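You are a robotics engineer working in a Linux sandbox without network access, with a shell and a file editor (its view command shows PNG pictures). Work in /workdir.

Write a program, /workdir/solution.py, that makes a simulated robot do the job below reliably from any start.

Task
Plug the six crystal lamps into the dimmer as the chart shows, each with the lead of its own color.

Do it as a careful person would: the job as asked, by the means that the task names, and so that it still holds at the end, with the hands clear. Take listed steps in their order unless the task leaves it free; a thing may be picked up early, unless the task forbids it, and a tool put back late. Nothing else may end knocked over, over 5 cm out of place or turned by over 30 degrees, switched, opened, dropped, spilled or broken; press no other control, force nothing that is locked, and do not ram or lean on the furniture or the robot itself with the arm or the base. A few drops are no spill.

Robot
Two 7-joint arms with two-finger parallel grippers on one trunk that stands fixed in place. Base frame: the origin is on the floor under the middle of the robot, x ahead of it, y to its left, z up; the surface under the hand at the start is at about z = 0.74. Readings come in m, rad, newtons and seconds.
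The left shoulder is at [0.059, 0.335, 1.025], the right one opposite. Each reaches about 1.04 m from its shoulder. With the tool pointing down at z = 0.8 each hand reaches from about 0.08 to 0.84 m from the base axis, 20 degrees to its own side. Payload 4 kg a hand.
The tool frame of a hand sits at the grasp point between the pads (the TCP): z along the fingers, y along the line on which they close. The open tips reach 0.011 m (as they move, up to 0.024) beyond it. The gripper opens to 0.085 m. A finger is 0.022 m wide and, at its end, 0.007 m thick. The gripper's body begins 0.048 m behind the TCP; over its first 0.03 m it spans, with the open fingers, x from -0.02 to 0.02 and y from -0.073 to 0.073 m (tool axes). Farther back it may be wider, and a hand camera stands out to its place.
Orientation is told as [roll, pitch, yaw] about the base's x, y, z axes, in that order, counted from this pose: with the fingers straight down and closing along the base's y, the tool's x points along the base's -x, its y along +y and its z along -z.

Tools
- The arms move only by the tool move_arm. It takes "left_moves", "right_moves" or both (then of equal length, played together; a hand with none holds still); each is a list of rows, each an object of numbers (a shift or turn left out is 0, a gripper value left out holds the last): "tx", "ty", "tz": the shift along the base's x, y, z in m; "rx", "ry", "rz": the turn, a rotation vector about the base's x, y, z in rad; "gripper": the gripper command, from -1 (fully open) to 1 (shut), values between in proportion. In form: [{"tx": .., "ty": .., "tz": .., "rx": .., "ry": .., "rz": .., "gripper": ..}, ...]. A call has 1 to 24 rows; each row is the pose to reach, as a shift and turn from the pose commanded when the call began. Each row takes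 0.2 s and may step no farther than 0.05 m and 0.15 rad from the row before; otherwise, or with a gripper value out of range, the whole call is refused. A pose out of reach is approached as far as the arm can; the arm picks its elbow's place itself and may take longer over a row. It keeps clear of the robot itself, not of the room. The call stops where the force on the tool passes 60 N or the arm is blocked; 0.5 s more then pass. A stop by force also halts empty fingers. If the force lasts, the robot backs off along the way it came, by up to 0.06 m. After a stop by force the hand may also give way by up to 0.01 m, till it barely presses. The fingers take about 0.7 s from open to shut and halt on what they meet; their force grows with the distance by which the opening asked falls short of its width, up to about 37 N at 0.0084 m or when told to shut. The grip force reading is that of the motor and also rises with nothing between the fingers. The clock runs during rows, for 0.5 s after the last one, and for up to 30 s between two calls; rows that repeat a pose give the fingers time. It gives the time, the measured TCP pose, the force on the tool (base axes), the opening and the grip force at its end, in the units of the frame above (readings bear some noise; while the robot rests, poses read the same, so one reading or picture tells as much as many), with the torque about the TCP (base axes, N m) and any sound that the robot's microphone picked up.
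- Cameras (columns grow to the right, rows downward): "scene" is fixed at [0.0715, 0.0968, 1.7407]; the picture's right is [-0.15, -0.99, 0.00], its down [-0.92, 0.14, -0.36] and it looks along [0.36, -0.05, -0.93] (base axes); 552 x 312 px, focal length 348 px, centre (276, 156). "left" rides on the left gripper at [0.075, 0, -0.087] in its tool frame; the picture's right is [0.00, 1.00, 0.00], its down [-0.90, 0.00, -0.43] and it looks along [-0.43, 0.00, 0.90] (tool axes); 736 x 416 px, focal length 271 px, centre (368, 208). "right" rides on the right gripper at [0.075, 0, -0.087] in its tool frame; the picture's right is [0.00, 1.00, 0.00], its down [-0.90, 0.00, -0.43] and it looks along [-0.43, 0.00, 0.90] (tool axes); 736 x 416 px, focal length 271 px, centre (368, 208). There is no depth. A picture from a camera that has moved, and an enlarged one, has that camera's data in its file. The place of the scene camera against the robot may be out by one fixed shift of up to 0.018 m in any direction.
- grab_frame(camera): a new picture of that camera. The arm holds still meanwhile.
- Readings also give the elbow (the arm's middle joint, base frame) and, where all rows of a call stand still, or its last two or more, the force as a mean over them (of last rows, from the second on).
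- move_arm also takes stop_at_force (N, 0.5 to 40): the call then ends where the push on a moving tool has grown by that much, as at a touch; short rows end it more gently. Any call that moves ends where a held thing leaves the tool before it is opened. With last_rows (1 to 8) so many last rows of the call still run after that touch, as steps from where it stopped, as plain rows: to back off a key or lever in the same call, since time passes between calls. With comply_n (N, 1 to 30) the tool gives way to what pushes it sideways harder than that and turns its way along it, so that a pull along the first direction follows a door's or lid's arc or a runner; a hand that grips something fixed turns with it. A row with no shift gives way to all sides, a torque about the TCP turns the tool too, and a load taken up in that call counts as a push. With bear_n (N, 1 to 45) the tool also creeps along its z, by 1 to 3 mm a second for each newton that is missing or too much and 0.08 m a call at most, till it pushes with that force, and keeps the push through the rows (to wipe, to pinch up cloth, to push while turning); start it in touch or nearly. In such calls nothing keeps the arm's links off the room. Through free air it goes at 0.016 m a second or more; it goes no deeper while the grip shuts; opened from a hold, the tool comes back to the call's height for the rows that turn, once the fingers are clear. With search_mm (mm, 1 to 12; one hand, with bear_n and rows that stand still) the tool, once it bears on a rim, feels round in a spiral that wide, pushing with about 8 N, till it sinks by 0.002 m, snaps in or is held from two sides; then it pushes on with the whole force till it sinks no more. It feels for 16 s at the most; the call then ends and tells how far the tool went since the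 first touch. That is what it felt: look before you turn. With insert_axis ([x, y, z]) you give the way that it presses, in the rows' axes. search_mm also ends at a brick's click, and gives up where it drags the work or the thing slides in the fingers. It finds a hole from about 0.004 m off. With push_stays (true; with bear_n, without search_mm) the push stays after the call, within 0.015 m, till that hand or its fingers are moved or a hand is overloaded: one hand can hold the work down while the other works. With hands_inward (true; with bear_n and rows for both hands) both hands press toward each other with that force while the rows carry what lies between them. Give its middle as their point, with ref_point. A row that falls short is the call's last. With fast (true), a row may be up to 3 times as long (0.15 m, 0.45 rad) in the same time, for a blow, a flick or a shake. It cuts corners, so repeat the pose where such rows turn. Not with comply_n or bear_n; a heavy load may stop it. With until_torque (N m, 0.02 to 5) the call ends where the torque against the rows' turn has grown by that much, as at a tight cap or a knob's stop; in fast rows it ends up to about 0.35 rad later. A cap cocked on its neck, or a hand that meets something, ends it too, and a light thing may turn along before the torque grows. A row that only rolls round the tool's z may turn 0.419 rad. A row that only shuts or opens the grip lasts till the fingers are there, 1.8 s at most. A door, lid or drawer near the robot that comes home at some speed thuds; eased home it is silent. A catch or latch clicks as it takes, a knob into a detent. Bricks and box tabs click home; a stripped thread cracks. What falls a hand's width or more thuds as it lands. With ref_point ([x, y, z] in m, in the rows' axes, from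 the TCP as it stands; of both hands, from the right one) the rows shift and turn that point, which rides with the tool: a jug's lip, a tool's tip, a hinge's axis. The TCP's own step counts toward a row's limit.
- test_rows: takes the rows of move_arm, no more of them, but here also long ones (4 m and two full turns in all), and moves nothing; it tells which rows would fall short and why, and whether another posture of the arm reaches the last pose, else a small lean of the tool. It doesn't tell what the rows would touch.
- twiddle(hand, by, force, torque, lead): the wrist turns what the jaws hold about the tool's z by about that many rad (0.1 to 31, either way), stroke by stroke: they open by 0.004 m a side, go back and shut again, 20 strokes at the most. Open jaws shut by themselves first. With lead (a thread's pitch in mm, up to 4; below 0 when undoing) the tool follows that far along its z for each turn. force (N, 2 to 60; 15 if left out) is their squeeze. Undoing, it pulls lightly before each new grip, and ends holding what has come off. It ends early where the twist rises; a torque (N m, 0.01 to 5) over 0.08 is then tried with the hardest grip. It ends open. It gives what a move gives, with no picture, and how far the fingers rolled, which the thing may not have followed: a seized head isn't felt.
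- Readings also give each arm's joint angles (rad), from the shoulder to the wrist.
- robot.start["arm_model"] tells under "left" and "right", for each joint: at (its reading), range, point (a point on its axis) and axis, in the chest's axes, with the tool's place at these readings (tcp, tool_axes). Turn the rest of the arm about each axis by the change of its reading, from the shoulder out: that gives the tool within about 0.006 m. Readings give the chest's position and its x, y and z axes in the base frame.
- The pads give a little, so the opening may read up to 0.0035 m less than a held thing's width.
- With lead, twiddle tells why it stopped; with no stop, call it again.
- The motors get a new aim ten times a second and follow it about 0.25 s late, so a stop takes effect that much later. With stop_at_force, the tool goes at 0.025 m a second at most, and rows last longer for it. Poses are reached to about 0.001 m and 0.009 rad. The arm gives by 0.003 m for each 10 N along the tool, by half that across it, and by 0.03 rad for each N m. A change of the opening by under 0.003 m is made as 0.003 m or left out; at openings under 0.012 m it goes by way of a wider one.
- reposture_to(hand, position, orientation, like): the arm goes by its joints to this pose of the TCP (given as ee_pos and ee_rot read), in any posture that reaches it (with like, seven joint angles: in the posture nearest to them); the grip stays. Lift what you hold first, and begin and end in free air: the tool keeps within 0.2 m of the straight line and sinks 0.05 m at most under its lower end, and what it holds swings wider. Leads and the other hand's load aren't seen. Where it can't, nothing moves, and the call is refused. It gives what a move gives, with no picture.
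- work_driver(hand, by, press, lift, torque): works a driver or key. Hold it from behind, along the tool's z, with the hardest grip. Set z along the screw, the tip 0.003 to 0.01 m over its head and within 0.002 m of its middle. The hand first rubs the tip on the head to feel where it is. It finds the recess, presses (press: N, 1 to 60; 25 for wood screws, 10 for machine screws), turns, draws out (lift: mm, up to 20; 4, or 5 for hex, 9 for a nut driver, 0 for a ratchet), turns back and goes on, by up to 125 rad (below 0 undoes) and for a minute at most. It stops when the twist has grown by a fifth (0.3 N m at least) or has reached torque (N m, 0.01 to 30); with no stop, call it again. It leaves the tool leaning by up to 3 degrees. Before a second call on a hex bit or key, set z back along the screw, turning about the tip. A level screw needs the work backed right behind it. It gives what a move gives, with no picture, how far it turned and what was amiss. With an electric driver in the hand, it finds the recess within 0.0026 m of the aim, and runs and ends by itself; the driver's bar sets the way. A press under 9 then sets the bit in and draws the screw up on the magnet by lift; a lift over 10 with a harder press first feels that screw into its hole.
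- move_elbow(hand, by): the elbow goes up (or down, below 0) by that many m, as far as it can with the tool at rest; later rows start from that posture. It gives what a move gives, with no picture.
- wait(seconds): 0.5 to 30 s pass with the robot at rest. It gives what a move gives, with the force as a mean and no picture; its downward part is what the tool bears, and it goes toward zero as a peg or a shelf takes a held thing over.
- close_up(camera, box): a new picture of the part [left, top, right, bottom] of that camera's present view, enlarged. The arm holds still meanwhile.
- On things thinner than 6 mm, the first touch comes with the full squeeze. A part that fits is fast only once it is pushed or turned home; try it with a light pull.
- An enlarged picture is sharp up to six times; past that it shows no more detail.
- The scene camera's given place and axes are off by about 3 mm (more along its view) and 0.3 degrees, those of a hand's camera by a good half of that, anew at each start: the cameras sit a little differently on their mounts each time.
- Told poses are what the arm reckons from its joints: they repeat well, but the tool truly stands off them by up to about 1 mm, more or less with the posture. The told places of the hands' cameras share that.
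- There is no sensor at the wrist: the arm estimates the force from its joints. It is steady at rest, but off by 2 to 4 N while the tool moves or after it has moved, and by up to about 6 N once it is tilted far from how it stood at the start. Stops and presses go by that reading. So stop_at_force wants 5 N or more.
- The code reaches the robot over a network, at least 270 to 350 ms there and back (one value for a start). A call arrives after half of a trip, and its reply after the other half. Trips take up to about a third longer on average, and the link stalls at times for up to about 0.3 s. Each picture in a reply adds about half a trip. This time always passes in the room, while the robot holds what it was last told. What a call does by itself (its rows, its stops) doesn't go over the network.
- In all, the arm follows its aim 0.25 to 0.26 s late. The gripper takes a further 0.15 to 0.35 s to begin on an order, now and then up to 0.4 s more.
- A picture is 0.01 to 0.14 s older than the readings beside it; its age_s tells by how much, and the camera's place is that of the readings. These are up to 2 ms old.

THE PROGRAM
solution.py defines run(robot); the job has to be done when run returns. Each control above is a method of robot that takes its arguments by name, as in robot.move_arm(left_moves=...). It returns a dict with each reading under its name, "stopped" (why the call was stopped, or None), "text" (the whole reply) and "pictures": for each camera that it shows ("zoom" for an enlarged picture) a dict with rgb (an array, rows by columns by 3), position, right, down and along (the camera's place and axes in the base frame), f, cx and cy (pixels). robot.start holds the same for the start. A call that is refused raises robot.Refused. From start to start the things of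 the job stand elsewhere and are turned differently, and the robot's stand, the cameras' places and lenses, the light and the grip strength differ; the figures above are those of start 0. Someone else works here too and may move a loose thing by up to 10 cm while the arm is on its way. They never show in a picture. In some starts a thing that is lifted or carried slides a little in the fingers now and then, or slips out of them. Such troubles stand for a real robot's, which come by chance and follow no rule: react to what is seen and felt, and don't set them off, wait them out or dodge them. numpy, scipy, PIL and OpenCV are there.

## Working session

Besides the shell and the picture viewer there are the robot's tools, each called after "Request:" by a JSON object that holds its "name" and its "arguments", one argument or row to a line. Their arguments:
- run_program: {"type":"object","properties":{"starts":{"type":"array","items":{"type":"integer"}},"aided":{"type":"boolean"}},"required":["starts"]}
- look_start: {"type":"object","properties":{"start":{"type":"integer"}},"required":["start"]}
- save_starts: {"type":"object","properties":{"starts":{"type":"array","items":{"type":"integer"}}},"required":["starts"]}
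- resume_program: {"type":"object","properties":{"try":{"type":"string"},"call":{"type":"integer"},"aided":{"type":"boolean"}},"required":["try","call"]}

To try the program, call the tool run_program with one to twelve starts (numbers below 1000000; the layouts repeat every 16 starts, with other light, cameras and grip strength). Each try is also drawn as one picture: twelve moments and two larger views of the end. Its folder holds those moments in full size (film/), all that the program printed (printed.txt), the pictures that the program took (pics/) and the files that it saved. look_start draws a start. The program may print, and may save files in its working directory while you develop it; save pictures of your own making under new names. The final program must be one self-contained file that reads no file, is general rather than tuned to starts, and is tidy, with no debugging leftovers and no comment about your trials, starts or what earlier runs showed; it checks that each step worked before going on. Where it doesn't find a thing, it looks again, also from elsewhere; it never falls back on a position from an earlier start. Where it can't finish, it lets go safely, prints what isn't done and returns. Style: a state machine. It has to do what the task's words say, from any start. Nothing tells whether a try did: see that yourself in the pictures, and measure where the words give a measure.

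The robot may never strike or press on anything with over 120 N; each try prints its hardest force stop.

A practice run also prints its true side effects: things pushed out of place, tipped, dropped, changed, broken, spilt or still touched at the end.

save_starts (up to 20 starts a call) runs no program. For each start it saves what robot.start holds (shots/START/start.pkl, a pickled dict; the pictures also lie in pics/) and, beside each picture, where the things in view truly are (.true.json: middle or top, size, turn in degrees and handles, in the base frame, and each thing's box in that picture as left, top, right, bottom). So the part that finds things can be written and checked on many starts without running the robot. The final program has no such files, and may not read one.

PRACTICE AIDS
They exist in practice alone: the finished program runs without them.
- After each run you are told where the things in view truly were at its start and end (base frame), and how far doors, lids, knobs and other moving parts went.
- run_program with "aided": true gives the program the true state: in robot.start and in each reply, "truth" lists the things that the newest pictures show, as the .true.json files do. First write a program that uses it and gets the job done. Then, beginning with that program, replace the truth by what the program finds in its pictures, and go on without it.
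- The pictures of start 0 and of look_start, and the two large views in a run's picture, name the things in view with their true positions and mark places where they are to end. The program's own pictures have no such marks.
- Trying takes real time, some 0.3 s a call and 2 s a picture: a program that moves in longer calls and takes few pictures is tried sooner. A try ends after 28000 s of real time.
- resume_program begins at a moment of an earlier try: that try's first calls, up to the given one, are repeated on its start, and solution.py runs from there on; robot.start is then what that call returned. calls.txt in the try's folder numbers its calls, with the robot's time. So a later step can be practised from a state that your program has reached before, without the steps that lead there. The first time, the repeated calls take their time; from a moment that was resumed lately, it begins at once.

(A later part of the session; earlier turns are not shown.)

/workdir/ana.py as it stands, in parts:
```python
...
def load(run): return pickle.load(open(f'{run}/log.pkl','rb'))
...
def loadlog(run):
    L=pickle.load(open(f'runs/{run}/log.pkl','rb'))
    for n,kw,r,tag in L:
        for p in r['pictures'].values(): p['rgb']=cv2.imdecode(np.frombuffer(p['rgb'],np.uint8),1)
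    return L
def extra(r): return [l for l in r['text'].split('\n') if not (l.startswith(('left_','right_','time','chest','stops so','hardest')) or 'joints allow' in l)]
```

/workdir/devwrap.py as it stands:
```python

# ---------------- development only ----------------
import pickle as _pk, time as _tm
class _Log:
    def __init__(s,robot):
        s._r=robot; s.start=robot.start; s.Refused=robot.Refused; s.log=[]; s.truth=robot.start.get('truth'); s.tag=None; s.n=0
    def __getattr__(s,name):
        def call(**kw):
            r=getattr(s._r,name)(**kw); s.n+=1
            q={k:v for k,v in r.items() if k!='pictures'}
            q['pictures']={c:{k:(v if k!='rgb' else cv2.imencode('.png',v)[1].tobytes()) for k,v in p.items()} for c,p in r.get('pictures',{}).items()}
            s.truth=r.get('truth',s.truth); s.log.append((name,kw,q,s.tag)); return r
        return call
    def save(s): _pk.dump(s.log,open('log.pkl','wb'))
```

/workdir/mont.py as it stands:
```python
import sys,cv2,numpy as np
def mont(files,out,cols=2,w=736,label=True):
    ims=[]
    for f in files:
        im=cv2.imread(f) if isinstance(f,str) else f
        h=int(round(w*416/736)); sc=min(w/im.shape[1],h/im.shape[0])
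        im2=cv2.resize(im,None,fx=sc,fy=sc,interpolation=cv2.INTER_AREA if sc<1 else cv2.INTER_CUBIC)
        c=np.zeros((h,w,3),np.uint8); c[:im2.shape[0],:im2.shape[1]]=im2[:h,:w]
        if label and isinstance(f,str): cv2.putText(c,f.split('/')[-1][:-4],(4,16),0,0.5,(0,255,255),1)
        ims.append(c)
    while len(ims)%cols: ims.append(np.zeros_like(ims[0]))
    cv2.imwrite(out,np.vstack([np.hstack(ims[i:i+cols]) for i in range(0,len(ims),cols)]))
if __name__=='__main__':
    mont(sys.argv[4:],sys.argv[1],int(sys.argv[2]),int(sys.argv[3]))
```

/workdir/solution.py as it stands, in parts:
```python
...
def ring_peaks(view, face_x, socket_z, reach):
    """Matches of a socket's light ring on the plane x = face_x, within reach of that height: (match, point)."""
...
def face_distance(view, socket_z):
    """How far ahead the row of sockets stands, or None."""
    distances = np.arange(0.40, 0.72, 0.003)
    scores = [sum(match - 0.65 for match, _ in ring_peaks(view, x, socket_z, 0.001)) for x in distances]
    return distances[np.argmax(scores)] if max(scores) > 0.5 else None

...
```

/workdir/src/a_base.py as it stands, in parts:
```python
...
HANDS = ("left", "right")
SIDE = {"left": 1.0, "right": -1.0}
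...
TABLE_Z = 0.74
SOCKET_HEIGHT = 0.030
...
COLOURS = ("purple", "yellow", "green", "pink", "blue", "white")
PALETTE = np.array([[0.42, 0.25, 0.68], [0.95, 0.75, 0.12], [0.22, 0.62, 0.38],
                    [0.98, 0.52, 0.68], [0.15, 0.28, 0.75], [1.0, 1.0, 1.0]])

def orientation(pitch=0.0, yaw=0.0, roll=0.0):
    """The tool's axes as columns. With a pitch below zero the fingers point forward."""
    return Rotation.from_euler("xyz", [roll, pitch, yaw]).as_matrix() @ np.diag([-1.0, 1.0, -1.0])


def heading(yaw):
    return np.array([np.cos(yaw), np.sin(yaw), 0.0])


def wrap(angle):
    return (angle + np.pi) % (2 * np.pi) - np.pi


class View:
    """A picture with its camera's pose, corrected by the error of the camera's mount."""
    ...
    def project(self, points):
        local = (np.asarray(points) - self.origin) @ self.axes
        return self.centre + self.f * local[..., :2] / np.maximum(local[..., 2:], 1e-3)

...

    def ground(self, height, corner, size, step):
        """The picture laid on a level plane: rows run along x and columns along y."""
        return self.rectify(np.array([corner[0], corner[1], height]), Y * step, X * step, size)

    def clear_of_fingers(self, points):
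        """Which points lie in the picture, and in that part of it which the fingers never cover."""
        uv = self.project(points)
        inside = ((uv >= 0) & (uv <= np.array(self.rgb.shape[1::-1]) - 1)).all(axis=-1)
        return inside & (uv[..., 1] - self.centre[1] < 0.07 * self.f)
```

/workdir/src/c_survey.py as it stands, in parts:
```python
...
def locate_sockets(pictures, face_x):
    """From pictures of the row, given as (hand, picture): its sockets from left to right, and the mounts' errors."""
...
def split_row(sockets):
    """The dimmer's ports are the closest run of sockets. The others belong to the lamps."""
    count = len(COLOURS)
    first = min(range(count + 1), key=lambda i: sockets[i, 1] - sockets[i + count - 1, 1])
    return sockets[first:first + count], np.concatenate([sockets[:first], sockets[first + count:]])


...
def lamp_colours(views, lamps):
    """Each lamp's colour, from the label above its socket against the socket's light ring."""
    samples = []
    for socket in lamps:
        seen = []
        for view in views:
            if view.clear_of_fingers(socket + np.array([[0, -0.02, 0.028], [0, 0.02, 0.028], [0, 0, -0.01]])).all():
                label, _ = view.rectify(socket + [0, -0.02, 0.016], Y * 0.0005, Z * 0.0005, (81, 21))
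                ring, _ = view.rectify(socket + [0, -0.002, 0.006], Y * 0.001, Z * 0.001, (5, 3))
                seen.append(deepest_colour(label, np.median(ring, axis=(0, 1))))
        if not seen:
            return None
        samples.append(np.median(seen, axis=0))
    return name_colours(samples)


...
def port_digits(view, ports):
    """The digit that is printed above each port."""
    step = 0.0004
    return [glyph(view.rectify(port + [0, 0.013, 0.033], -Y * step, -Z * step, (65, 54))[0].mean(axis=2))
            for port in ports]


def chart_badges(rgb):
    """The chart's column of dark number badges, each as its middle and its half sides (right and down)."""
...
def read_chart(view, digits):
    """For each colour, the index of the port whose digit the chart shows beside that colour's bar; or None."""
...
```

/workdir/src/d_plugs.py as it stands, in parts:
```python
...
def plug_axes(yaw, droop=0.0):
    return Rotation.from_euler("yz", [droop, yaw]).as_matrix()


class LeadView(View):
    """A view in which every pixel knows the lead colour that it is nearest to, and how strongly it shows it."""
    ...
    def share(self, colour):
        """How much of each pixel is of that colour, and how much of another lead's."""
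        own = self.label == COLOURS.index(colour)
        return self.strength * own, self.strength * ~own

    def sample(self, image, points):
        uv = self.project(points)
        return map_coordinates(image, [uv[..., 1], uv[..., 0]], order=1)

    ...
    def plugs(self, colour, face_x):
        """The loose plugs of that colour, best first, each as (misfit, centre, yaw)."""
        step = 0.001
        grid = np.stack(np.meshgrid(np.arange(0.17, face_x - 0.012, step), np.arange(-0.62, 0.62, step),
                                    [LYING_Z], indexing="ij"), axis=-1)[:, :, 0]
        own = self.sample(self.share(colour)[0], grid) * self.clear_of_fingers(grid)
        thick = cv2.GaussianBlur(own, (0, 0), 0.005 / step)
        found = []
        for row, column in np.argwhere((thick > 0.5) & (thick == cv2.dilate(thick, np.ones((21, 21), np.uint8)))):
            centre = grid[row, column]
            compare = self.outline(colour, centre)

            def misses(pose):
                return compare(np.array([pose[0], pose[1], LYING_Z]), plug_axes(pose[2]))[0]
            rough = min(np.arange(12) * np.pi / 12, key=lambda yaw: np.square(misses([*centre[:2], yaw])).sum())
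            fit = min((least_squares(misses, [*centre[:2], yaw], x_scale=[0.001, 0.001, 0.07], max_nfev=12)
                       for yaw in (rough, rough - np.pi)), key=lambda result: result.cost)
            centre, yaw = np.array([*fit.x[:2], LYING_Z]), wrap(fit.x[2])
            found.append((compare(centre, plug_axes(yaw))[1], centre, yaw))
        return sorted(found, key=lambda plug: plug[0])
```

View /workdir/v/a.png

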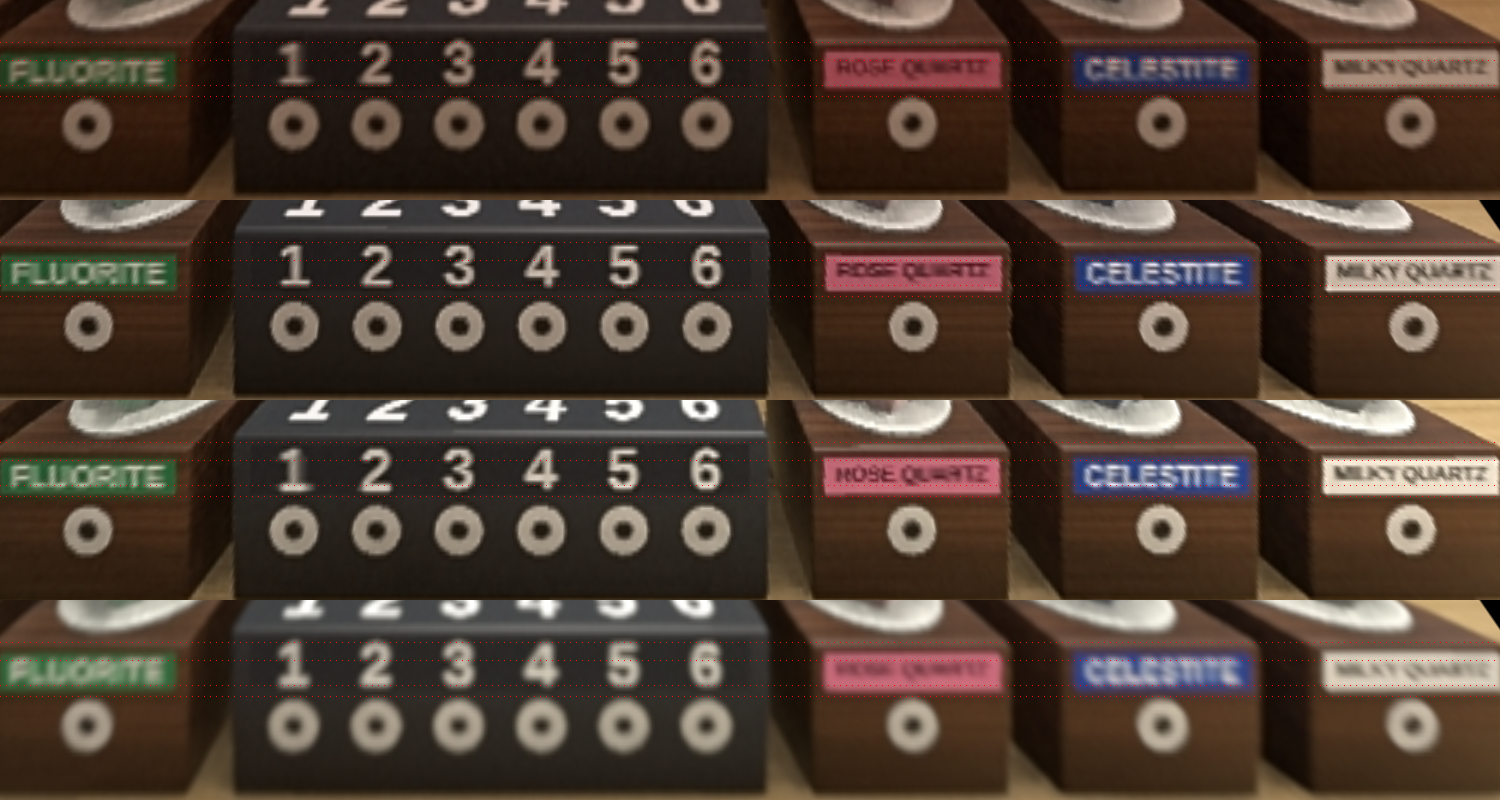

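```bash
cd /workdir && python3 - <<'EOF'
s=open('src/c_survey.py').read()
s=s.replace("port + [0, 0.013, 0.033], -Y * step, -Z * step, (65, 54))","port + [0, 0.013, 0.0355], -Y * step, -Z * step, (65, 58))")
s=s.replace("socket + [0, -0.02, 0.016], Y * 0.0005, Z * 0.0005, (81, 21))","socket + [0, -0.02, 0.0155], Y * 0.0005, Z * 0.0005, (81, 28))")
open('src/c_survey.py','w').write(s)
s=open('src/a_base.py').read()
s=s.replace('''PALETTE = np.array([[0.42, 0.25, 0.68], [0.95, 0.75, 0.12], [0.22, 0.62, 0.38],
                    [0.98, 0.52, 0.68], [0.15, 0.28, 0.75], [1.0, 1.0, 1.0]])''','''PALETTE = np.array([[0.47, 0.35, 0.75], [1.0, 0.85, 0.2], [0.3, 0.65, 0.44],
                    [1.0, 0.59, 0.76], [0.24, 0.38, 0.8], [1.0, 1.0, 1.0]])''')
open('src/a_base.py','w').write(s)
s=open('src/d_plugs.py').read()
s=s.replace('''np.arange(0.17, face_x - 0.012, step), np.arange(-0.62, 0.62, step),''','''np.arange(0.24, face_x - 0.012, step), np.arange(-0.6, 0.55, step),''')
s=s.replace('''        own = self.sample(self.share(colour)[0], grid) * self.clear_of_fingers(grid)
''','''        own = self.sample(self.share(colour)[0], grid)
''')
s=s.replace('''            centre = grid[row, column]
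''','''            centre = grid[row, column]
            if not self.shows(centre + 0.022 * np.array([X, Y, -X, -Y])).all():
                continue
''')
open('src/d_plugs.py','w').write(s)
s=open('src/a_base.py').read()
s=s.replace('''    def clear_of_fingers(self, points):
        """Which points lie in the picture, and in that part of it which the fingers never cover."""
        uv = self.project(points)
        inside = ((uv >= 0) & (uv <= np.array(self.rgb.shape[1::-1]) - 1)).all(axis=-1)
        return inside & (uv[..., 1] - self.centre[1] < 0.07 * self.f)
''','''    def shows(self, points):
        uv = self.project(points)
        return ((uv >= 0) & (uv <= np.array(self.rgb.shape[1::-1]) - 1)).all(axis=-1)

    def clear_of_fingers(self, points):
        """Which points lie in that part of the picture which the fingers never cover."""
        return self.shows(points) & (self.project(points)[..., 1] - self.centre[1] < 0.07 * self.f)
''')
a=s.index("    def ground("); b=s.index("    def shows(")
s=s[:a]+s[b:]
open('src/a_base.py','w').write(s)
EOF
cat > src/e_arm.py <<'EOF'


class Trouble(Exception):
    """A move did not get where it was meant to."""


class Arm:
    """One arm with its gripper and its camera."""

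    # Postures to keep near: the left elbow is tucked in, for it would otherwise swing out into the room.
    POSTURE = {"left": [0.9, 0.5, 0.7, 2.2, 1.8, -0.3, 0.9], "right": [-0.8, 0.6, -1.2, 1.6, 0.6, 1.4, 2.6]}

    def __init__(self, robot, hand, sounds):
        self.robot, self.hand, self.side, self.sounds = robot, hand, SIDE[hand], sounds
        self.reply = robot.start
        self.mount = np.zeros(6)

    def call(self, control, **arguments):
        try:
            self.reply = getattr(self.robot, control)(**arguments)
        except self.robot.Refused as refusal:
            raise Trouble(str(refusal)) from refusal
        self.sounds.extend(self.reply.get("heard") or [])

    def read(self, name):
        return np.array(self.reply[f"{self.hand}_{name}"])

    @property
    def position(self):
        return self.read("ee_pos")

    @property
    def axes(self):
        roll, pitch, yaw = self.read("ee_rot")
        return orientation(pitch, yaw, roll)

    def rows(self, rows, **options):
        self.call("move_arm", **{f"{self.hand}_moves": rows}, **options)

    def glide(self, position, axes=None, grip=None, step=0.045, **options):
        """Goes straight to a pose, and tells whether it got there."""
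        axes = self.axes if axes is None else axes
        shift, turn = position - self.position, Rotation.from_matrix(axes @ self.axes.T).as_rotvec()
        count = min(int(max(np.linalg.norm(shift) / step, np.linalg.norm(turn) / 0.14)) + 1, 24)
        rows = [dict(zip(("tx", "ty", "tz", "rx", "ry", "rz"), (np.append(shift, turn) * (i + 1) / count).tolist()))
                for i in range(count)]
        if grip is not None:
            rows[0]["gripper"] = grip
        self.rows(rows, **options)
        return not self.reply["stopped"] and self.is_at(position, axes, 0.005)

    def is_at(self, position, axes, tolerance):
        turn = Rotation.from_matrix(axes @ self.axes.T).magnitude()
        return np.linalg.norm(position - self.position) < tolerance and turn < 12 * tolerance

    def move(self, position, axes=None, grip=None, tolerance=0.005, **options):
        """Goes to a pose in free air."""
        axes = self.axes if axes is None else axes
        for _ in range(3):
            self.glide(position, axes, grip, **options)
            if self.reply["stopped"]:
                raise Trouble(f"the {self.hand} arm was stopped")
            if self.is_at(position, axes, tolerance):
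                return
        if not self.is_at(position, axes, 0.005):
            raise Trouble(f"the {self.hand} arm can't reach {np.round(position, 2)}")

    def rise(self, height):
        if self.position[2] < height - 0.005:
            self.glide(np.append(self.position[:2], height))

    def grip(self, value):
        self.rows([{"gripper": value}])
        return float(self.read("finger_gap"))

    def mend_posture(self):
        """Brings the arm back to its posture where it has left it."""
        joints = self.read("joint angles")
        if joints[5] * self.POSTURE[self.hand][5] < 0 and abs(joints[5]) > 0.6 or self.read("elbow")[1] > 0.44:
            position, pitch = np.array([0.42, 0.2 * self.side, 0.92]), -0.45
            self.move(position, orientation(pitch))
            self.call("reposture_to", hand=self.hand, position=position.tolist(), orientation=[0.0, pitch, 0.0],
                      like=self.POSTURE[self.hand])

    def picture(self, box=None):
        if box is None:
            reply = self.robot.grab_frame(camera=self.hand)
        else:
            reply = self.robot.close_up(camera=self.hand, box=[int(edge) for edge in box])
        self.sounds.extend(reply.get("heard") or [])
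        return reply["pictures"][self.hand if box is None else "zoom"]
EOF
cat > src/f_job.py <<'EOF'


OPEN, NARROW, SHUT = -1.0, 0.45, 1.0
PITCH = -0.15
FINGER_REACH, FINGER_HALF_WIDTH = 0.024, 0.011


def grasp_pose(centre, yaw, pitch, clearance=0.004, behind=0.004):
    """The tool's pose with the fingertips beside a lying plug, that far above the table."""
    axes = orientation(pitch, yaw)
    tips = np.append((centre - behind * heading(yaw))[:2], TABLE_Z + clearance + FINGER_HALF_WIDTH * abs(np.sin(pitch)))
    return tips - FINGER_REACH * axes[:, 2], axes


class Job:
    """The state machine. Each state is a method that returns the next state."""

    def __init__(self, robot):
        self.robot = robot
        self.sounds = []
        self.arms = {hand: Arm(robot, hand, self.sounds) for hand in HANDS}
        self.face_x, self.middle_y = 0.5, 0.0
        self.wanted = {}
        self.done = set()
        self.tries = 0

    def run(self):
        state = self.survey
        while state is not None:
            try:
                state = state()
            except Trouble as trouble:
                print("trouble", trouble)
                self.tries += 5
                state = self.look

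    def rest(self, arm, away=0.30):
        arm.rise(0.88)
        arm.mend_posture()
        arm.move(np.array([self.face_x - 0.08, away * arm.side, 1.04]), orientation(0.2), NARROW)

    def survey(self):
        left, right = self.arms["left"], self.arms["right"]
        self.rest(right, 0.36)
        self.rest(left, 0.36)
        right.move(np.array([0.44, 0.0, 1.22]), orientation(-0.6), OPEN)
        chart = right.picture((128, 0, 608, 271))
        right.move(np.array([0.41, 0.0, 0.95]), orientation(-0.6))
        first = View(right.picture())
        socket_z = TABLE_Z + SOCKET_HEIGHT
        self.face_x = face_distance(first, socket_z)
        rings = np.array(sorted((point for _, point in ring_peaks(first, self.face_x, socket_z, 0.012)), key=lambda p: -p[1]))
        middle = split_row(rings)[0].mean(axis=0)
        self.middle_y = middle[1]
        u, v = first.project(middle + 0.015 * Z)
        front = right.picture((u - 130, v - 73, u + 130, v + 73))
        pictures = [("right", first.picture)]
        for arm in (right, left):
            for back, out, height, pitch, yaw in ((0.12, 0.15, 0.95, -0.6, 0), (0.10, 0.03, 0.83, -0.5, 0), (0.10, 0.12, 0.84, -0.4, 0.5),
                                                  (0.08, 0.19, 0.85, -0.3, -0.5), (0.07, 0.30, 0.83, -0.3, 0), (0.07, 0.25, 0.83, 0.1, 0)):
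                arm.move(np.array([self.face_x - back, self.middle_y + out * arm.side, height]), orientation(pitch, yaw * arm.side), OPEN)
                pictures.append((arm.hand, arm.picture()))
            self.rest(arm)
        sockets, mounts = locate_sockets(pictures, self.face_x)
        for hand, arm in self.arms.items():
            arm.mount = mounts[hand]
        self.face_x = sockets[:, 0].mean()
        ports, lamps = split_row(sockets)
        colours = lamp_colours([View(picture, mounts[hand]) for hand, picture in pictures], lamps)
        plan = read_chart(View(chart), port_digits(View(front, mounts["right"]), ports))
        print(np.round(ports.mean(axis=0), 4), colours, plan)
        for colour, lamp in zip(colours, lamps):
            self.wanted[colour, "lamp"], self.wanted[colour, "port"] = lamp, ports[plan[colour]]
        return self.look

    def look(self):
        if self.tries > 30:
            return self.finish
        self.tries += 1
        self.robot.tag = "over"
        views = []
        for arm in self.arms.values():
            self.rest(arm)
            views.append(LeadView(arm.picture(), arm.mount, self.face_x))
        options = []
        for colour in COLOURS:
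            free = sorted((key for key in self.wanted if key[0] == colour and key not in self.done), key=lambda key: -self.wanted[key][1])
            if not free:
                continue
            seen = sorted((plug for view in views for plug in view.plugs(colour, self.face_x)), key=lambda plug: plug[0])
            plugs = []
            for plug in seen:
                if plug[0] < 0.35 and all(np.linalg.norm(plug[1] - other[1]) > 0.015 for other in plugs) and len(plugs) < len(free):
                    plugs.append(plug)
            plugs.sort(key=lambda plug: -plug[1][1])
            for plug, key in zip(plugs, free):
                options.append((-len(free) + abs(plug[1][1] - self.wanted[key][1]), key, plug))
        if not options:
            return self.finish
        _, self.key, (misfit, self.centre, self.yaw) = min(options, key=lambda option: option[0])
        self.socket = self.wanted[self.key]
        self.arm = self.arms["left" if self.centre[1] + self.socket[1] > 0 else "right"]
        print(self.key, self.arm.hand, np.round(self.centre[:2], 3), round(self.yaw, 2), round(misfit, 2), end=" ")
        return self.approach

    def approach(self):
        arm = self.arm
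        self.robot.tag = "near"
        for _ in range(3):
            if abs(self.yaw) > 1.7:
                raise Trouble("turned")
            position, axes = grasp_pose(self.centre, self.yaw, PITCH)
            if np.linalg.norm((position - arm.position)[:2]) > 0.05:
                arm.move(np.append(position[:2], 0.9), axes)
            arm.move(position + 0.06 * Z, axes, NARROW)
            view = LeadView(arm.picture(), arm.mount, self.face_x)
            plugs = [plug for plug in view.plugs(self.key[0], self.face_x) if plug[0] < 0.35]
            if not plugs:
                return self.look
            misfit, centre, yaw = min(plugs, key=lambda plug: np.linalg.norm(plug[1] - self.centre))
            steady = np.linalg.norm(centre - self.centre) < 0.012 and abs(wrap(yaw - self.yaw)) < 0.25
            self.centre, self.yaw = centre, yaw
            if steady:
                return self.grasp
        return self.look

    def grasp(self):
        arm = self.arm
        position, axes = grasp_pose(self.centre, self.yaw, PITCH)
        arm.move(position + 0.02 * Z, axes)
        ok = arm.glide(position, axes, stop_at_force=12)
        gap = arm.grip(SHUT)
        print("gap", gap, ok, end=" ")
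        if not 0.011 < gap < 0.0145:
            arm.grip(NARROW)
            print()
            return self.look
        self.hold = plug_axes(self.yaw).T @ (arm.position - self.centre) * [1, 0, 1]
        return self.carry

    def carry(self):
        arm = self.arm
        axes = orientation(PITCH)
        arm.glide(arm.position + 0.03 * Z, step=0.015)
        arm.move(np.array([min(arm.position[0], self.face_x - 0.08), arm.position[1], self.socket[2] + 0.04 + self.hold[2]]), step=0.02)
        arm.move(self.socket + self.hold + [-0.08, 0, 0.04], axes, step=0.025)
        self.robot.tag = "held"
        arm.picture((268, 160, 468, 273))
        if arm.read("finger_gap") < 0.011:
            print("lost")
            return self.look
        return self.insert

    def insert(self):
        arm = self.arm
        axes = orientation(PITCH)
        arm.move(self.socket + self.hold + [-0.031, 0, 0.02], axes, step=0.02)
        arm.move(self.socket + self.hold + [-0.028, 0, 0], axes, step=0.01, tolerance=0.0007)
        self.sounds.clear()
        arm.rows([{}] * 3, bear_n=18, search_mm=4, insert_axis=[1, 0, 0])
        print(self.sounds, np.round((arm.position - self.hold - self.socket + 0.013 * X) * 1000, 1), np.round(arm.read("ft_force")), end=" ")
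        if "snap" in self.sounds:
            self.done.add(self.key)
        arm.grip(NARROW)
        print(np.round((arm.position - self.hold - self.socket + 0.013 * X) * 1000, 1), arm.reply["time"])
        arm.glide(arm.position + 0.03 * Z, step=0.01)
        return self.look

    def finish(self):
        for arm in self.arms.values():
            self.rest(arm)
        print("not done:", [key for key in self.wanted if key not in self.done])


def run(robot):
    Job(robot).run()
EOF
cat > build.sh <<'EOF'
#!/bin/bash
# build.sh [dev [extra.py]]
cd /workdir; cat src/*.py > solution.py
if [ "$1" = dev ]; then cat devwrap.py >> solution.py; cat ${2:-devrun.py} >> solution.py; fi
python3 -m py_compile solution.py
EOF
chmod +x build.sh
cat > devrun.py <<'EOF'
def run(robot):
    robot=_Log(robot); job=Job(robot)
    try: job.run()
    finally:
        robot.save(); _pk.dump(dict(wanted=job.wanted,F=job.face_x,mounts={h:a.mount for h,a in job.arms.items()}),open('cal.pkl','wb'))
EOF
python3 - <<'EOF'
from ana import *
L=pickle.load(open('runs/007_start0/log.pkl','rb')) if __import__('os').path.exists('runs/007_start0/log.pkl') else []
for e in L:
    r=e[1] if len(e)==2 else e[2]
    if 'heard' in r: print(repr(r['heard']))
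EOF
./build.sh dev; grep -rh "heard" runs/00[67]*/printed.txt | head -5 | cut -c1-300
```

```text
'snap'
'pop'
'snap'
'pop'
'snap'
'pop'
'snap'
'pop'
'snap'
'pop'
'snap'
'pop'
'snap'
'pop'
'snap'
'pop'
'snap'
'pop'
'snap'
'pop'
'snap'
'pop'
[23.  0.  0.] [18.5  0.   0.4] [-7.6, 2.6, 2.3] [0.534, 0.255, 0.77] ['heard: snap']
[7. 0. 0.] [ 7.4 -0.4  0.2] [2.7, 0.6, -0.9] [0.522, 0.255, 0.77] ['heard: pop']
(0, 0, 0, 0) [18.8 -0.2  0.8] [-19.5, 0.6, 6.4] [0.534, 0.255, 0.77] ['heard: snap'] 21.4 
(1, 0, 0, 0) [18.8  0.   0.1] [-19.9, -0.3, 5.7] [0.534, 0.255, 0.77] ['heard: snap'] 28.7 
(2, 0, 0, 0) [19.   0.   0.2] [-20.8, 0.2, 6.2] [0.534, 0.255, 0.77] ['heard: snap'] 36.0 
```

```bash
cd /workdir && sed -i 's/self.sounds.extend(self.reply.get("heard") or \[\])/self.listen(self.reply)/; s/self.sounds.extend(reply.get("heard") or \[\])/self.listen(reply)/' src/e_arm.py && python3 - <<'EOF'
s=open('src/e_arm.py').read()
s=s.replace('''    def read(self, name):''','''    def listen(self, reply):
        self.sounds.extend(sound for sound in ("pop", "snap") if sound in str(reply.get("heard")))

    def read(self, name):''')
open('src/e_arm.py','w').write(s)
EOF
./build.sh dev
```

```text
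(no output)
```

Request:
{"name": "run_program", "arguments": {
  "starts": [0,1,3,4],
  "aided": true
}}

```text
start 0: the program ran to its end; ended at 476 s after 278 calls; force stops 0; side effects: none; picture: runs/011_start0/film.png
truly, at the start (base frame, m): yellow lead middle [0.375, 0.312, 0.743]; yellow plug middle [0.468, 0.383, 0.746], turned -69.0 degrees; yellow plug middle [0.492, 0.32, 0.746], turned -69.0 degrees; purple lead middle [0.259, 0.116, 0.741]; purple plug middle [0.377, 0.117, 0.747], turned -106.0 degrees; purple plug middle [0.358, 0.052, 0.746], turned -106.0 degrees; pink lead middle [0.365, 0.099, 0.743]; pink plug middle [0.483, 0.097, 0.746], turned -107.0 degrees; pink plug middle [0.462, 0.032, 0.746], turned -108.0 degrees; green lead middle [0.37, -0.08, 0.743]; green plug middle [0.474, -0.135, 0.746], turned -101.0 degrees; green plug middle [0.488, -0.068, 0.746], turned -101.0 degrees; white lead middle [0.273, -0.199, 0.742]; white plug middle [0.39, -0.203, 0.746], turned -75.0 degrees; white plug middle [0.373, -0.138, 0.746], turned -75.0 degrees; blue lead middle [0.377, -0.352, 0.743]
truly, at the end (base frame, m): yellow lead middle [0.375, 0.312, 0.743]; yellow plug middle [0.492, 0.32, 0.746], turned -69.0 degrees; purple lead middle [0.426, 0.009, 0.769]; purple plug middle [0.381, 0.118, 0.746], turned 19.0 degrees; purple plug middle [0.529, 0.073, 0.773], turned 1.0 degrees; pink lead middle [0.365, 0.101, 0.743]; pink plug middle [0.482, 0.104, 0.746], turned -108.0 degrees; pink plug middle [0.462, 0.032, 0.746], turned -108.0 degrees; green lead middle [0.37, -0.08, 0.743]; green plug middle [0.474, -0.135, 0.746], turned -101.0 degrees; green plug middle [0.487, -0.068, 0.746], turned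 -101.0 degrees; white lead middle [0.273, -0.199, 0.742]; white plug middle [0.39, -0.203, 0.746], turned -75.0 degrees; white plug middle [0.373, -0.138, 0.746], turned -75.0 degrees; blue lead middle [0.377, -0.352, 0.743]; blue plug middle [0.494, -0.336, 0.746], turned -65.0 degrees
[ 0.5472 -0.0096  0.7691] ['purple', 'yellow', 'green', 'pink', 'blue', 'white'] {'white': np.int64(5), 'blue': np.int64(2), 'pink': np.int64(1), 'green': np.int64(4), 'yellow': np.int64(3), 'purple': np.int64(0)}
('purple', 'port') left [0.358 0.054] -0.23 0.07 gap 0.0129 True [] [-1.4 -0.1  4.5] [ 1. -1. -1.] [-1.4 -0.2  4.6] 89.8
('purple', 'port') left [0.538 0.057] 0.02 0.08 gap 0.0129 False [] [ 6.2 -1.4 -0.2] [-7.  2. -1.] [ 6.2 -1.3 -0.4] 139.8
('purple', 'port') left [0.506 0.085] 0.46 0.08 gap 0.0 False 
('purple', 'port') left [0.506 0.085] 0.46 0.09 gap 0.0 False 
('purple', 'port') left [0.506 0.085] 0.46 0.08 gap 0.0 False 
('purple', 'port') left [0.506 0.086] 0.46 0.08 gap 0.0 False 
('purple', 'port') left [0.506 0.086] 0.46 0.08 gap 0.0 False 
('purple', 'port') left [0.507 0.087] 0.42 0.09 gap 0.0 False 
('purple', 'port') left [0.506 0.086] 0.47 0.09 gap 0.0 False 
('purple', 'port') left [0.506 0.086] 0.45 0.09 gap 0.0 False 
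('purple', 'port') left [0.506 0.086] 0.46 0.09 gap 0.0 False 
('purple', 'port') left [0.506 0.086] 0.46 0.09 gap 0.0 False 
('purple', 'port') left [0.505 0.087] 0.44 0.08 gap 0.0 False 
('purple', 'port') left [0.505 0.087] 0.44 0.08 gap 0.0 False 
('purple', 'port') left [0.51  0.082] 0.48 0.08 gap 0.0129 True [] [-0.8  0.3  5.2] [ 1.  0. -2.] [-0.8  0.3  5.3] 415.0
('purple', 'port') left [0.538 0.057] 0.02 0.07 trouble the left arm can't reach [0.54 0.08 0.83]
('purple', 'port') left [0.538 0.057] 0.03 0.07 trouble the left arm can't reach [0.54 0.08 0.83]
('purple', 'port') left [0.538 0.057] 0.02 0.08 trouble the left arm can't reach [0.54 0.08 0.83]
not done: [('purple', 'lamp'), ('purple', 'port'), ('yellow', 'lamp'), ('yellow', 'port'), ('green', 'lamp'), ('green', 'port'), ('pink', 'lamp'), ('pink', 'port'), ('blue', 'lamp'), ('blue', 'port'), ('white', 'lamp'), ('white', 'port')]

start 1: the program crashed; ended at 18 s after 8 calls; force stops 0; side effects: none; picture: runs/011_start1/film.png
truly, at the start (base frame, m): yellow lead middle [0.332, 0.317, 0.743]; yellow plug middle [0.45, 0.308, 0.746], turned -111.0 degrees; yellow plug middle [0.425, 0.244, 0.746], turned -111.0 degrees; purple lead middle [0.286, 0.19, 0.743]; purple plug middle [0.403, 0.178, 0.746], turned -112.0 degrees; purple plug middle [0.377, 0.115, 0.746], turned -112.0 degrees; pink lead middle [0.265, -0.059, 0.744]; pink plug middle [0.383, -0.057, 0.746], turned -105.0 degrees; pink plug middle [0.363, -0.127, 0.747], turned -107.0 degrees; green lead middle [0.333, -0.134, 0.743]; green plug middle [0.446, -0.18, 0.746], turned -96.0 degrees; green plug middle [0.443, -0.111, 0.746], turned -104.0 degrees; white lead middle [0.295, -0.285, 0.743]; white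 plug middle [0.409, -0.315, 0.746], turned -88.0 degrees; white plug middle [0.407, -0.247, 0.746], turned -88.0 degrees; blue lead middle [0.302, -0.442, 0.743]
truly, at the end (base frame, m): yellow lead middle [0.332, 0.317, 0.743]; yellow plug middle [0.45, 0.308, 0.746], turned -111.0 degrees; yellow plug middle [0.425, 0.244, 0.746], turned -111.0 degrees; purple lead middle [0.286, 0.19, 0.743]; purple plug middle [0.403, 0.178, 0.746], turned -112.0 degrees; purple plug middle [0.377, 0.115, 0.746], turned -112.0 degrees; pink lead middle [0.265, -0.059, 0.744]; pink plug middle [0.383, -0.057, 0.746], turned -105.0 degrees; pink plug middle [0.363, -0.127, 0.747], turned -107.0 degrees; green lead middle [0.333, -0.134, 0.743]; green plug middle [0.446, -0.18, 0.746], turned -96.0 degrees; green plug middle [0.443, -0.111, 0.746], turned -104.0 degrees; white lead middle [0.295, -0.285, 0.743]; white plug middle [0.409, -0.315, 0.746], turned -88.0 degrees; white plug middle [0.407, -0.247, 0.746], turned -88.0 degrees; blue lead middle [0.302, -0.442, 0.743]
Traceback (most recent call last):
  File "solution.py", line 667, in run
    try: job.run()
         ~~~~~~~^^
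  File "solution.py", line 505, in run
    state = state()
  File "solution.py", line 527, in survey
    middle = split_row(rings)[0].mean(axis=0)
             ~~~~~~~~~^^^^^^^
  File "solution.py", line 152, in split_row
    first = min(range(count + 1), key=lambda i: sockets[i, 1] - sockets[i + count - 1, 1])
  File "solution.py", line 152, in <lambda>
    first = min(range(count + 1), key=lambda i: sockets[i, 1] - sockets[i + count - 1, 1])
                                                                ~~~~~~~^^^^^^^^^^^^^^^^^^
IndexError: index 11 is out of bounds for axis 0 with size 11

start 3: the program crashed; ended at 22 s after 8 calls; force stops 0; side effects: none; picture: runs/011_start3/film.png
truly, at the start (base frame, m): yellow lead middle [0.292, 0.396, 0.743]; yellow plug middle [0.41, 0.4, 0.746], turned -105.0 degrees; yellow plug middle [0.393, 0.334, 0.746], turned -105.0 degrees; purple lead middle [0.262, 0.261, 0.743]; purple plug middle [0.378, 0.284, 0.746], turned -96.0 degrees; purple plug middle [0.371, 0.216, 0.746], turned -96.0 degrees; pink lead middle [0.333, 0.175, 0.743]; pink plug middle [0.451, 0.179, 0.746], turned -105.0 degrees; pink plug middle [0.433, 0.113, 0.746], turned -105.0 degrees; green lead middle [0.287, -0.042, 0.743]; green plug middle [0.4, -0.079, 0.746], turned -91.0 degrees; green plug middle [0.401, -0.011, 0.746], turned -91.0 degrees; white lead middle [0.301, -0.119, 0.743]; white plug middle [0.401, -0.168, 0.746], turned -103.0 degrees; white plug middle [0.422, -0.112, 0.746], turned -91.0 degrees; blue lead middle [0.313, -0.225, 0.743]
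truly, at the end (base frame, m): yellow lead middle [0.292, 0.396, 0.743]; yellow plug middle [0.41, 0.4, 0.746], turned -105.0 degrees; yellow plug middle [0.393, 0.334, 0.746], turned -105.0 degrees; purple lead middle [0.262, 0.261, 0.743]; purple plug middle [0.378, 0.284, 0.746], turned -96.0 degrees; purple plug middle [0.371, 0.216, 0.746], turned -96.0 degrees; pink lead middle [0.333, 0.175, 0.743]; pink plug middle [0.451, 0.179, 0.746], turned -105.0 degrees; pink plug middle [0.433, 0.113, 0.746], turned -105.0 degrees; green lead middle [0.287, -0.042, 0.743]; green plug middle [0.4, -0.079, 0.746], turned -91.0 degrees; green plug middle [0.401, -0.011, 0.746], turned -91.0 degrees; white lead middle [0.301, -0.119, 0.743]; white plug middle [0.401, -0.168, 0.746], turned -103.0 degrees; white plug middle [0.422, -0.112, 0.746], turned -91.0 degrees; blue lead middle [0.313, -0.225, 0.743]
Traceback (most recent call last):
  File "solution.py", line 667, in run
    try: job.run()
         ~~~~~~~^^
  File "solution.py", line 505, in run
    state = state()
  File "solution.py", line 527, in survey
    middle = split_row(rings)[0].mean(axis=0)
             ~~~~~~~~~^^^^^^^
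  File "solution.py", line 152, in split_row
    first = min(range(count + 1), key=lambda i: sockets[i, 1] - sockets[i + count - 1, 1])
  File "solution.py", line 152, in <lambda>
    first = min(range(count + 1), key=lambda i: sockets[i, 1] - sockets[i + count - 1, 1])
                                                                ~~~~~~~^^^^^^^^^^^^^^^^^^
IndexError: index 11 is out of bounds for axis 0 with size 11

start 4: the program crashed; ended at 61 s after 37 calls; force stops 0; side effects: none; picture: runs/011_start4/film.png
truly, at the start (base frame, m): yellow lead middle [0.285, 0.327, 0.743]; yellow plug middle [0.403, 0.335, 0.746], turned -103.0 degrees; yellow plug middle [0.388, 0.269, 0.746], turned -103.0 degrees; purple lead middle [0.374, 0.209, 0.743]; purple plug middle [0.48, 0.26, 0.746], turned -81.0 degrees; purple plug middle [0.491, 0.193, 0.746], turned -81.0 degrees; pink lead middle [0.39, -0.002, 0.743]; pink plug middle [0.468, 0.087, 0.746], turned -58.0 degrees; pink plug middle [0.504, 0.029, 0.746], turned -58.0 degrees; green lead middle [0.365, -0.13, 0.743]; green plug middle [0.481, -0.113, 0.746], turned -65.0 degrees; green plug middle [0.453, -0.051, 0.746], turned -65.0 degrees; white lead middle [0.361, -0.187, 0.744]; white plug middle [0.476, -0.219, 0.746], turned -87.0 degrees; white plug middle [0.473, -0.151, 0.747], turned -89.0 degrees; blue lead middle [0.333, -0.329, 0.743]
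truly, at the end (base frame, m): yellow lead middle [0.285, 0.327, 0.743]; yellow plug middle [0.403, 0.335, 0.746], turned -103.0 degrees; yellow plug middle [0.388, 0.269, 0.746], turned -103.0 degrees; purple lead middle [0.374, 0.209, 0.743]; purple plug middle [0.48, 0.26, 0.746], turned -81.0 degrees; purple plug middle [0.491, 0.193, 0.746], turned -81.0 degrees; pink lead middle [0.39, -0.002, 0.743]; pink plug middle [0.468, 0.087, 0.746], turned -58.0 degrees; pink plug middle [0.504, 0.029, 0.746], turned -58.0 degrees; green lead middle [0.365, -0.13, 0.743]; green plug middle [0.481, -0.113, 0.746], turned -65.0 degrees; green plug middle [0.453, -0.051, 0.746], turned -65.0 degrees; white lead middle [0.361, -0.187, 0.744]; white plug middle [0.476, -0.219, 0.746], turned -87.0 degrees; white plug middle [0.473, -0.151, 0.747], turned -89.0 degrees; blue lead middle [0.333, -0.329, 0.743]
[ 0.5462 -0.0101  0.77  ] ['purple', 'yellow', 'green', 'pink', 'blue', 'white'] None
Traceback (most recent call last):
  File "solution.py", line 667, in run
    try: job.run()
         ~~~~~~~^^
  File "solution.py", line 505, in run
    state = state()
  File "solution.py", line 547, in survey
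    self.wanted[colour, "lamp"], self.wanted[colour, "port"] = lamp, ports[plan[colour]]
                                                                           ~~~~^^^^^^^^
TypeError: 'NoneType' object is not subscriptable
```

```bash
cd /workdir
cat > t.py <<'EOF'
from ana import *
from mont import mont
L=loadlog('011_start0')
ims=[];k=0
for i,(n,kw,r,tag) in enumerate(L[:85]):
    if r['pictures']:
        if tag in('near','held','over') and len(ims)<8 and kw['camera']=='left': ims.append(list(r['pictures'].values())[0]['rgb'][:,:,::-1]); print(i,tag,[(t['centre'],t['yaw'],t['tilt']) for t in r['truth'] if t['name']=='purple plug'])
    elif 40<i<62: print(i,list(kw)[1:],r['left_ee_pos'],r['left_ee_rot'],r['left_ft_force'],r['left_finger_gap'],r['time'],extra(r))
mont(ims[:6],'v/a.png',2,736)
EOF
python3 t.py
```

```text
38 over [([0.377, 0.117, 0.747], -106.0, 89), ([0.358, 0.052, 0.746], -106.0, 90)]
41 [] [0.3505, 0.0551, 0.9] [0.007, -0.154, -0.232] [1.5, 0.5, -1.9] 0.0231 65.3 []
42 [] [0.3519, 0.0562, 0.8297] [-0.004, -0.152, -0.23] [1.8, -0.5, 0.3] 0.0231 66.6 []
43 near [([0.377, 0.117, 0.747], -106.0, 89), ([0.358, 0.052, 0.746], -106.0, 90)]
44 [] [0.35, 0.0547, 0.7893] [-0.005, -0.145, -0.265] [1.7, 2.1, 0.3] 0.0231 68.8 []
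45 ['stop_at_force'] [0.3505, 0.0554, 0.7697] [0.0, -0.15, -0.263] [1.4, 0.1, -0.3] 0.0231 70.5 []
46 [] [0.3504, 0.0553, 0.77] [0.0, -0.15, -0.263] [1.5, 0.1, -0.1] 0.0129 71.9 []
47 [] [0.3505, 0.0549, 0.8005] [0.0, -0.15, -0.263] [1.8, -0.1, -2.9] 0.0129 73.3 []
48 [] [0.3498, 0.0551, 0.832] [0.0, -0.15, -0.263] [2.4, -0.5, -2.3] 0.0129 74.5 []
49 [] [0.4604, 0.0729, 0.8321] [0.0, -0.156, -0.003] [1.0, -0.6, -2.1] 0.0129 76.4 []
50 held [([0.378, 0.12, 0.747], -113.0, 89), ([0.468, 0.073, 0.808], -90.0, 93)]
51 [] [0.5076, 0.0731, 0.8127] [0.003, -0.147, 0.004] [1.9, -2.0, -2.4] 0.0129 78.3 []
52 [] [0.5119, 0.0725, 0.7925] [-0.004, -0.15, -0.002] [1.5, -0.7, -0.3] 0.0129 79.7 []
53 ['bear_n', 'search_mm', 'insert_axis'] [0.525, 0.0728, 0.7971] [-0.002, 0.012, -0.003] [1.3, -0.8, -1.0] 0.0129 88.3 ['the left tool went since the first touch: [0.0072, 0.0003, 0.0051]', 'stopped in row 3 (left hand): it sank and bears again, or is held from two sides; the commanded pose is now the measured one']
54 [] [0.525, 0.0727, 0.7972] [-0.002, 0.012, -0.003] [1.5, -0.6, -1.3] 0.0241 89.8 []
55 [] [0.525, 0.0724, 0.8272] [-0.002, 0.012, -0.003] [0.6, -0.5, -1.9] 0.0241 91.4 []
56 [] [0.5249, 0.0724, 0.8806] [-0.002, 0.012, -0.003] [1.8, -0.1, -2.5] 0.0241 92.8 []
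57 [] [0.4669, 0.301, 1.0398] [-0.005, 0.194, 0.0] [0.9, -0.4, -1.8] 0.0241 95.0 []
58 over [([0.383, 0.12, 0.746], -93.0, 90), ([0.529, 0.073, 0.772], -90.0, 83)]
59 [] [0.467, 0.3002, 1.0392] [0.0, 0.197, -0.004] [0.5, -0.6, -1.1] 0.0241 96.7 []
61 [] [0.5311, 0.0567, 0.8998] [0.002, -0.145, 0.021] [2.4, -1.2, -1.7] 0.0241 102.5 []
63 near [([0.383, 0.12, 0.746], -93.0, 90), ([0.529, 0.073, 0.772], -90.0, 83)]
65 near [([0.383, 0.12, 0.746], -93.0, 90), ([0.529, 0.073, 0.772], -90.0, 83)]
72 held [([0.381, 0.119, 0.746], -24.0, 90), ([0.462, 0.073, 0.837], -91.0, 29)]
80 over [([0.382, 0.118, 0.746], 15.0, 90), ([0.507, 0.087, 0.746], -67.0, 90)]
```

View /workdir/v/a.png

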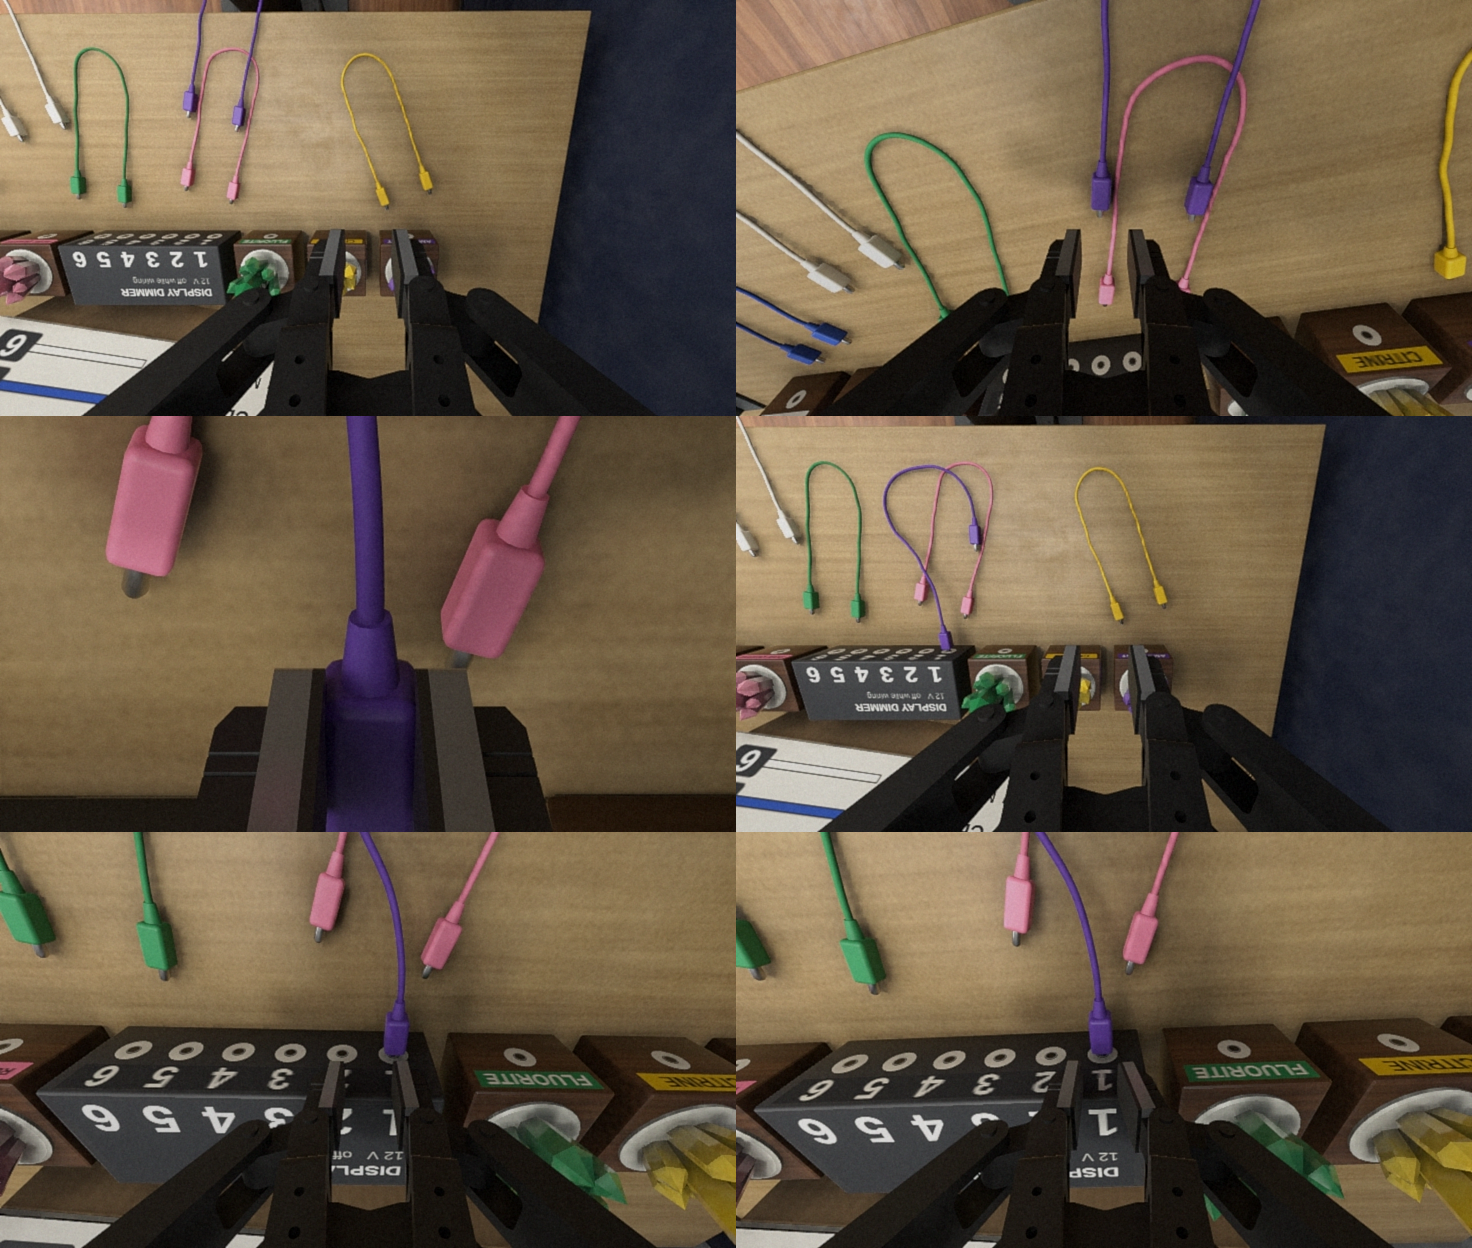

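```bash
cd /workdir && cat > t.py <<'EOF'
import glob,time,pickle,os
exec(''.join(open(f).read() for f in sorted(glob.glob('src/[abcd]_*.py'))))
from ana import *
from mont import mont
ims=[]
for s in (0,1,3,4):
    L=loadlog(f'011_start{s}'); Z_=[r['pictures']['zoom'] for n,kw,r,t in L if 'zoom' in r['pictures']]
    up=np.ascontiguousarray(Z_[0]['rgb'][::-1,::-1]); b=chart_badges(up); print(s,len(b),up.shape); ims.append(up[:,:,::-1])
    if s in(0,4): ims.append(Z_[1]['rgb'][::-1,::-1,::-1].copy())
mont(ims,'v/a.png',3,500)
EOF
python3 t.py
```

```text
0 6 (416, 736, 3)
1 6 (416, 736, 3)
3 6 (416, 736, 3)
4 0 (416, 736, 3)
```

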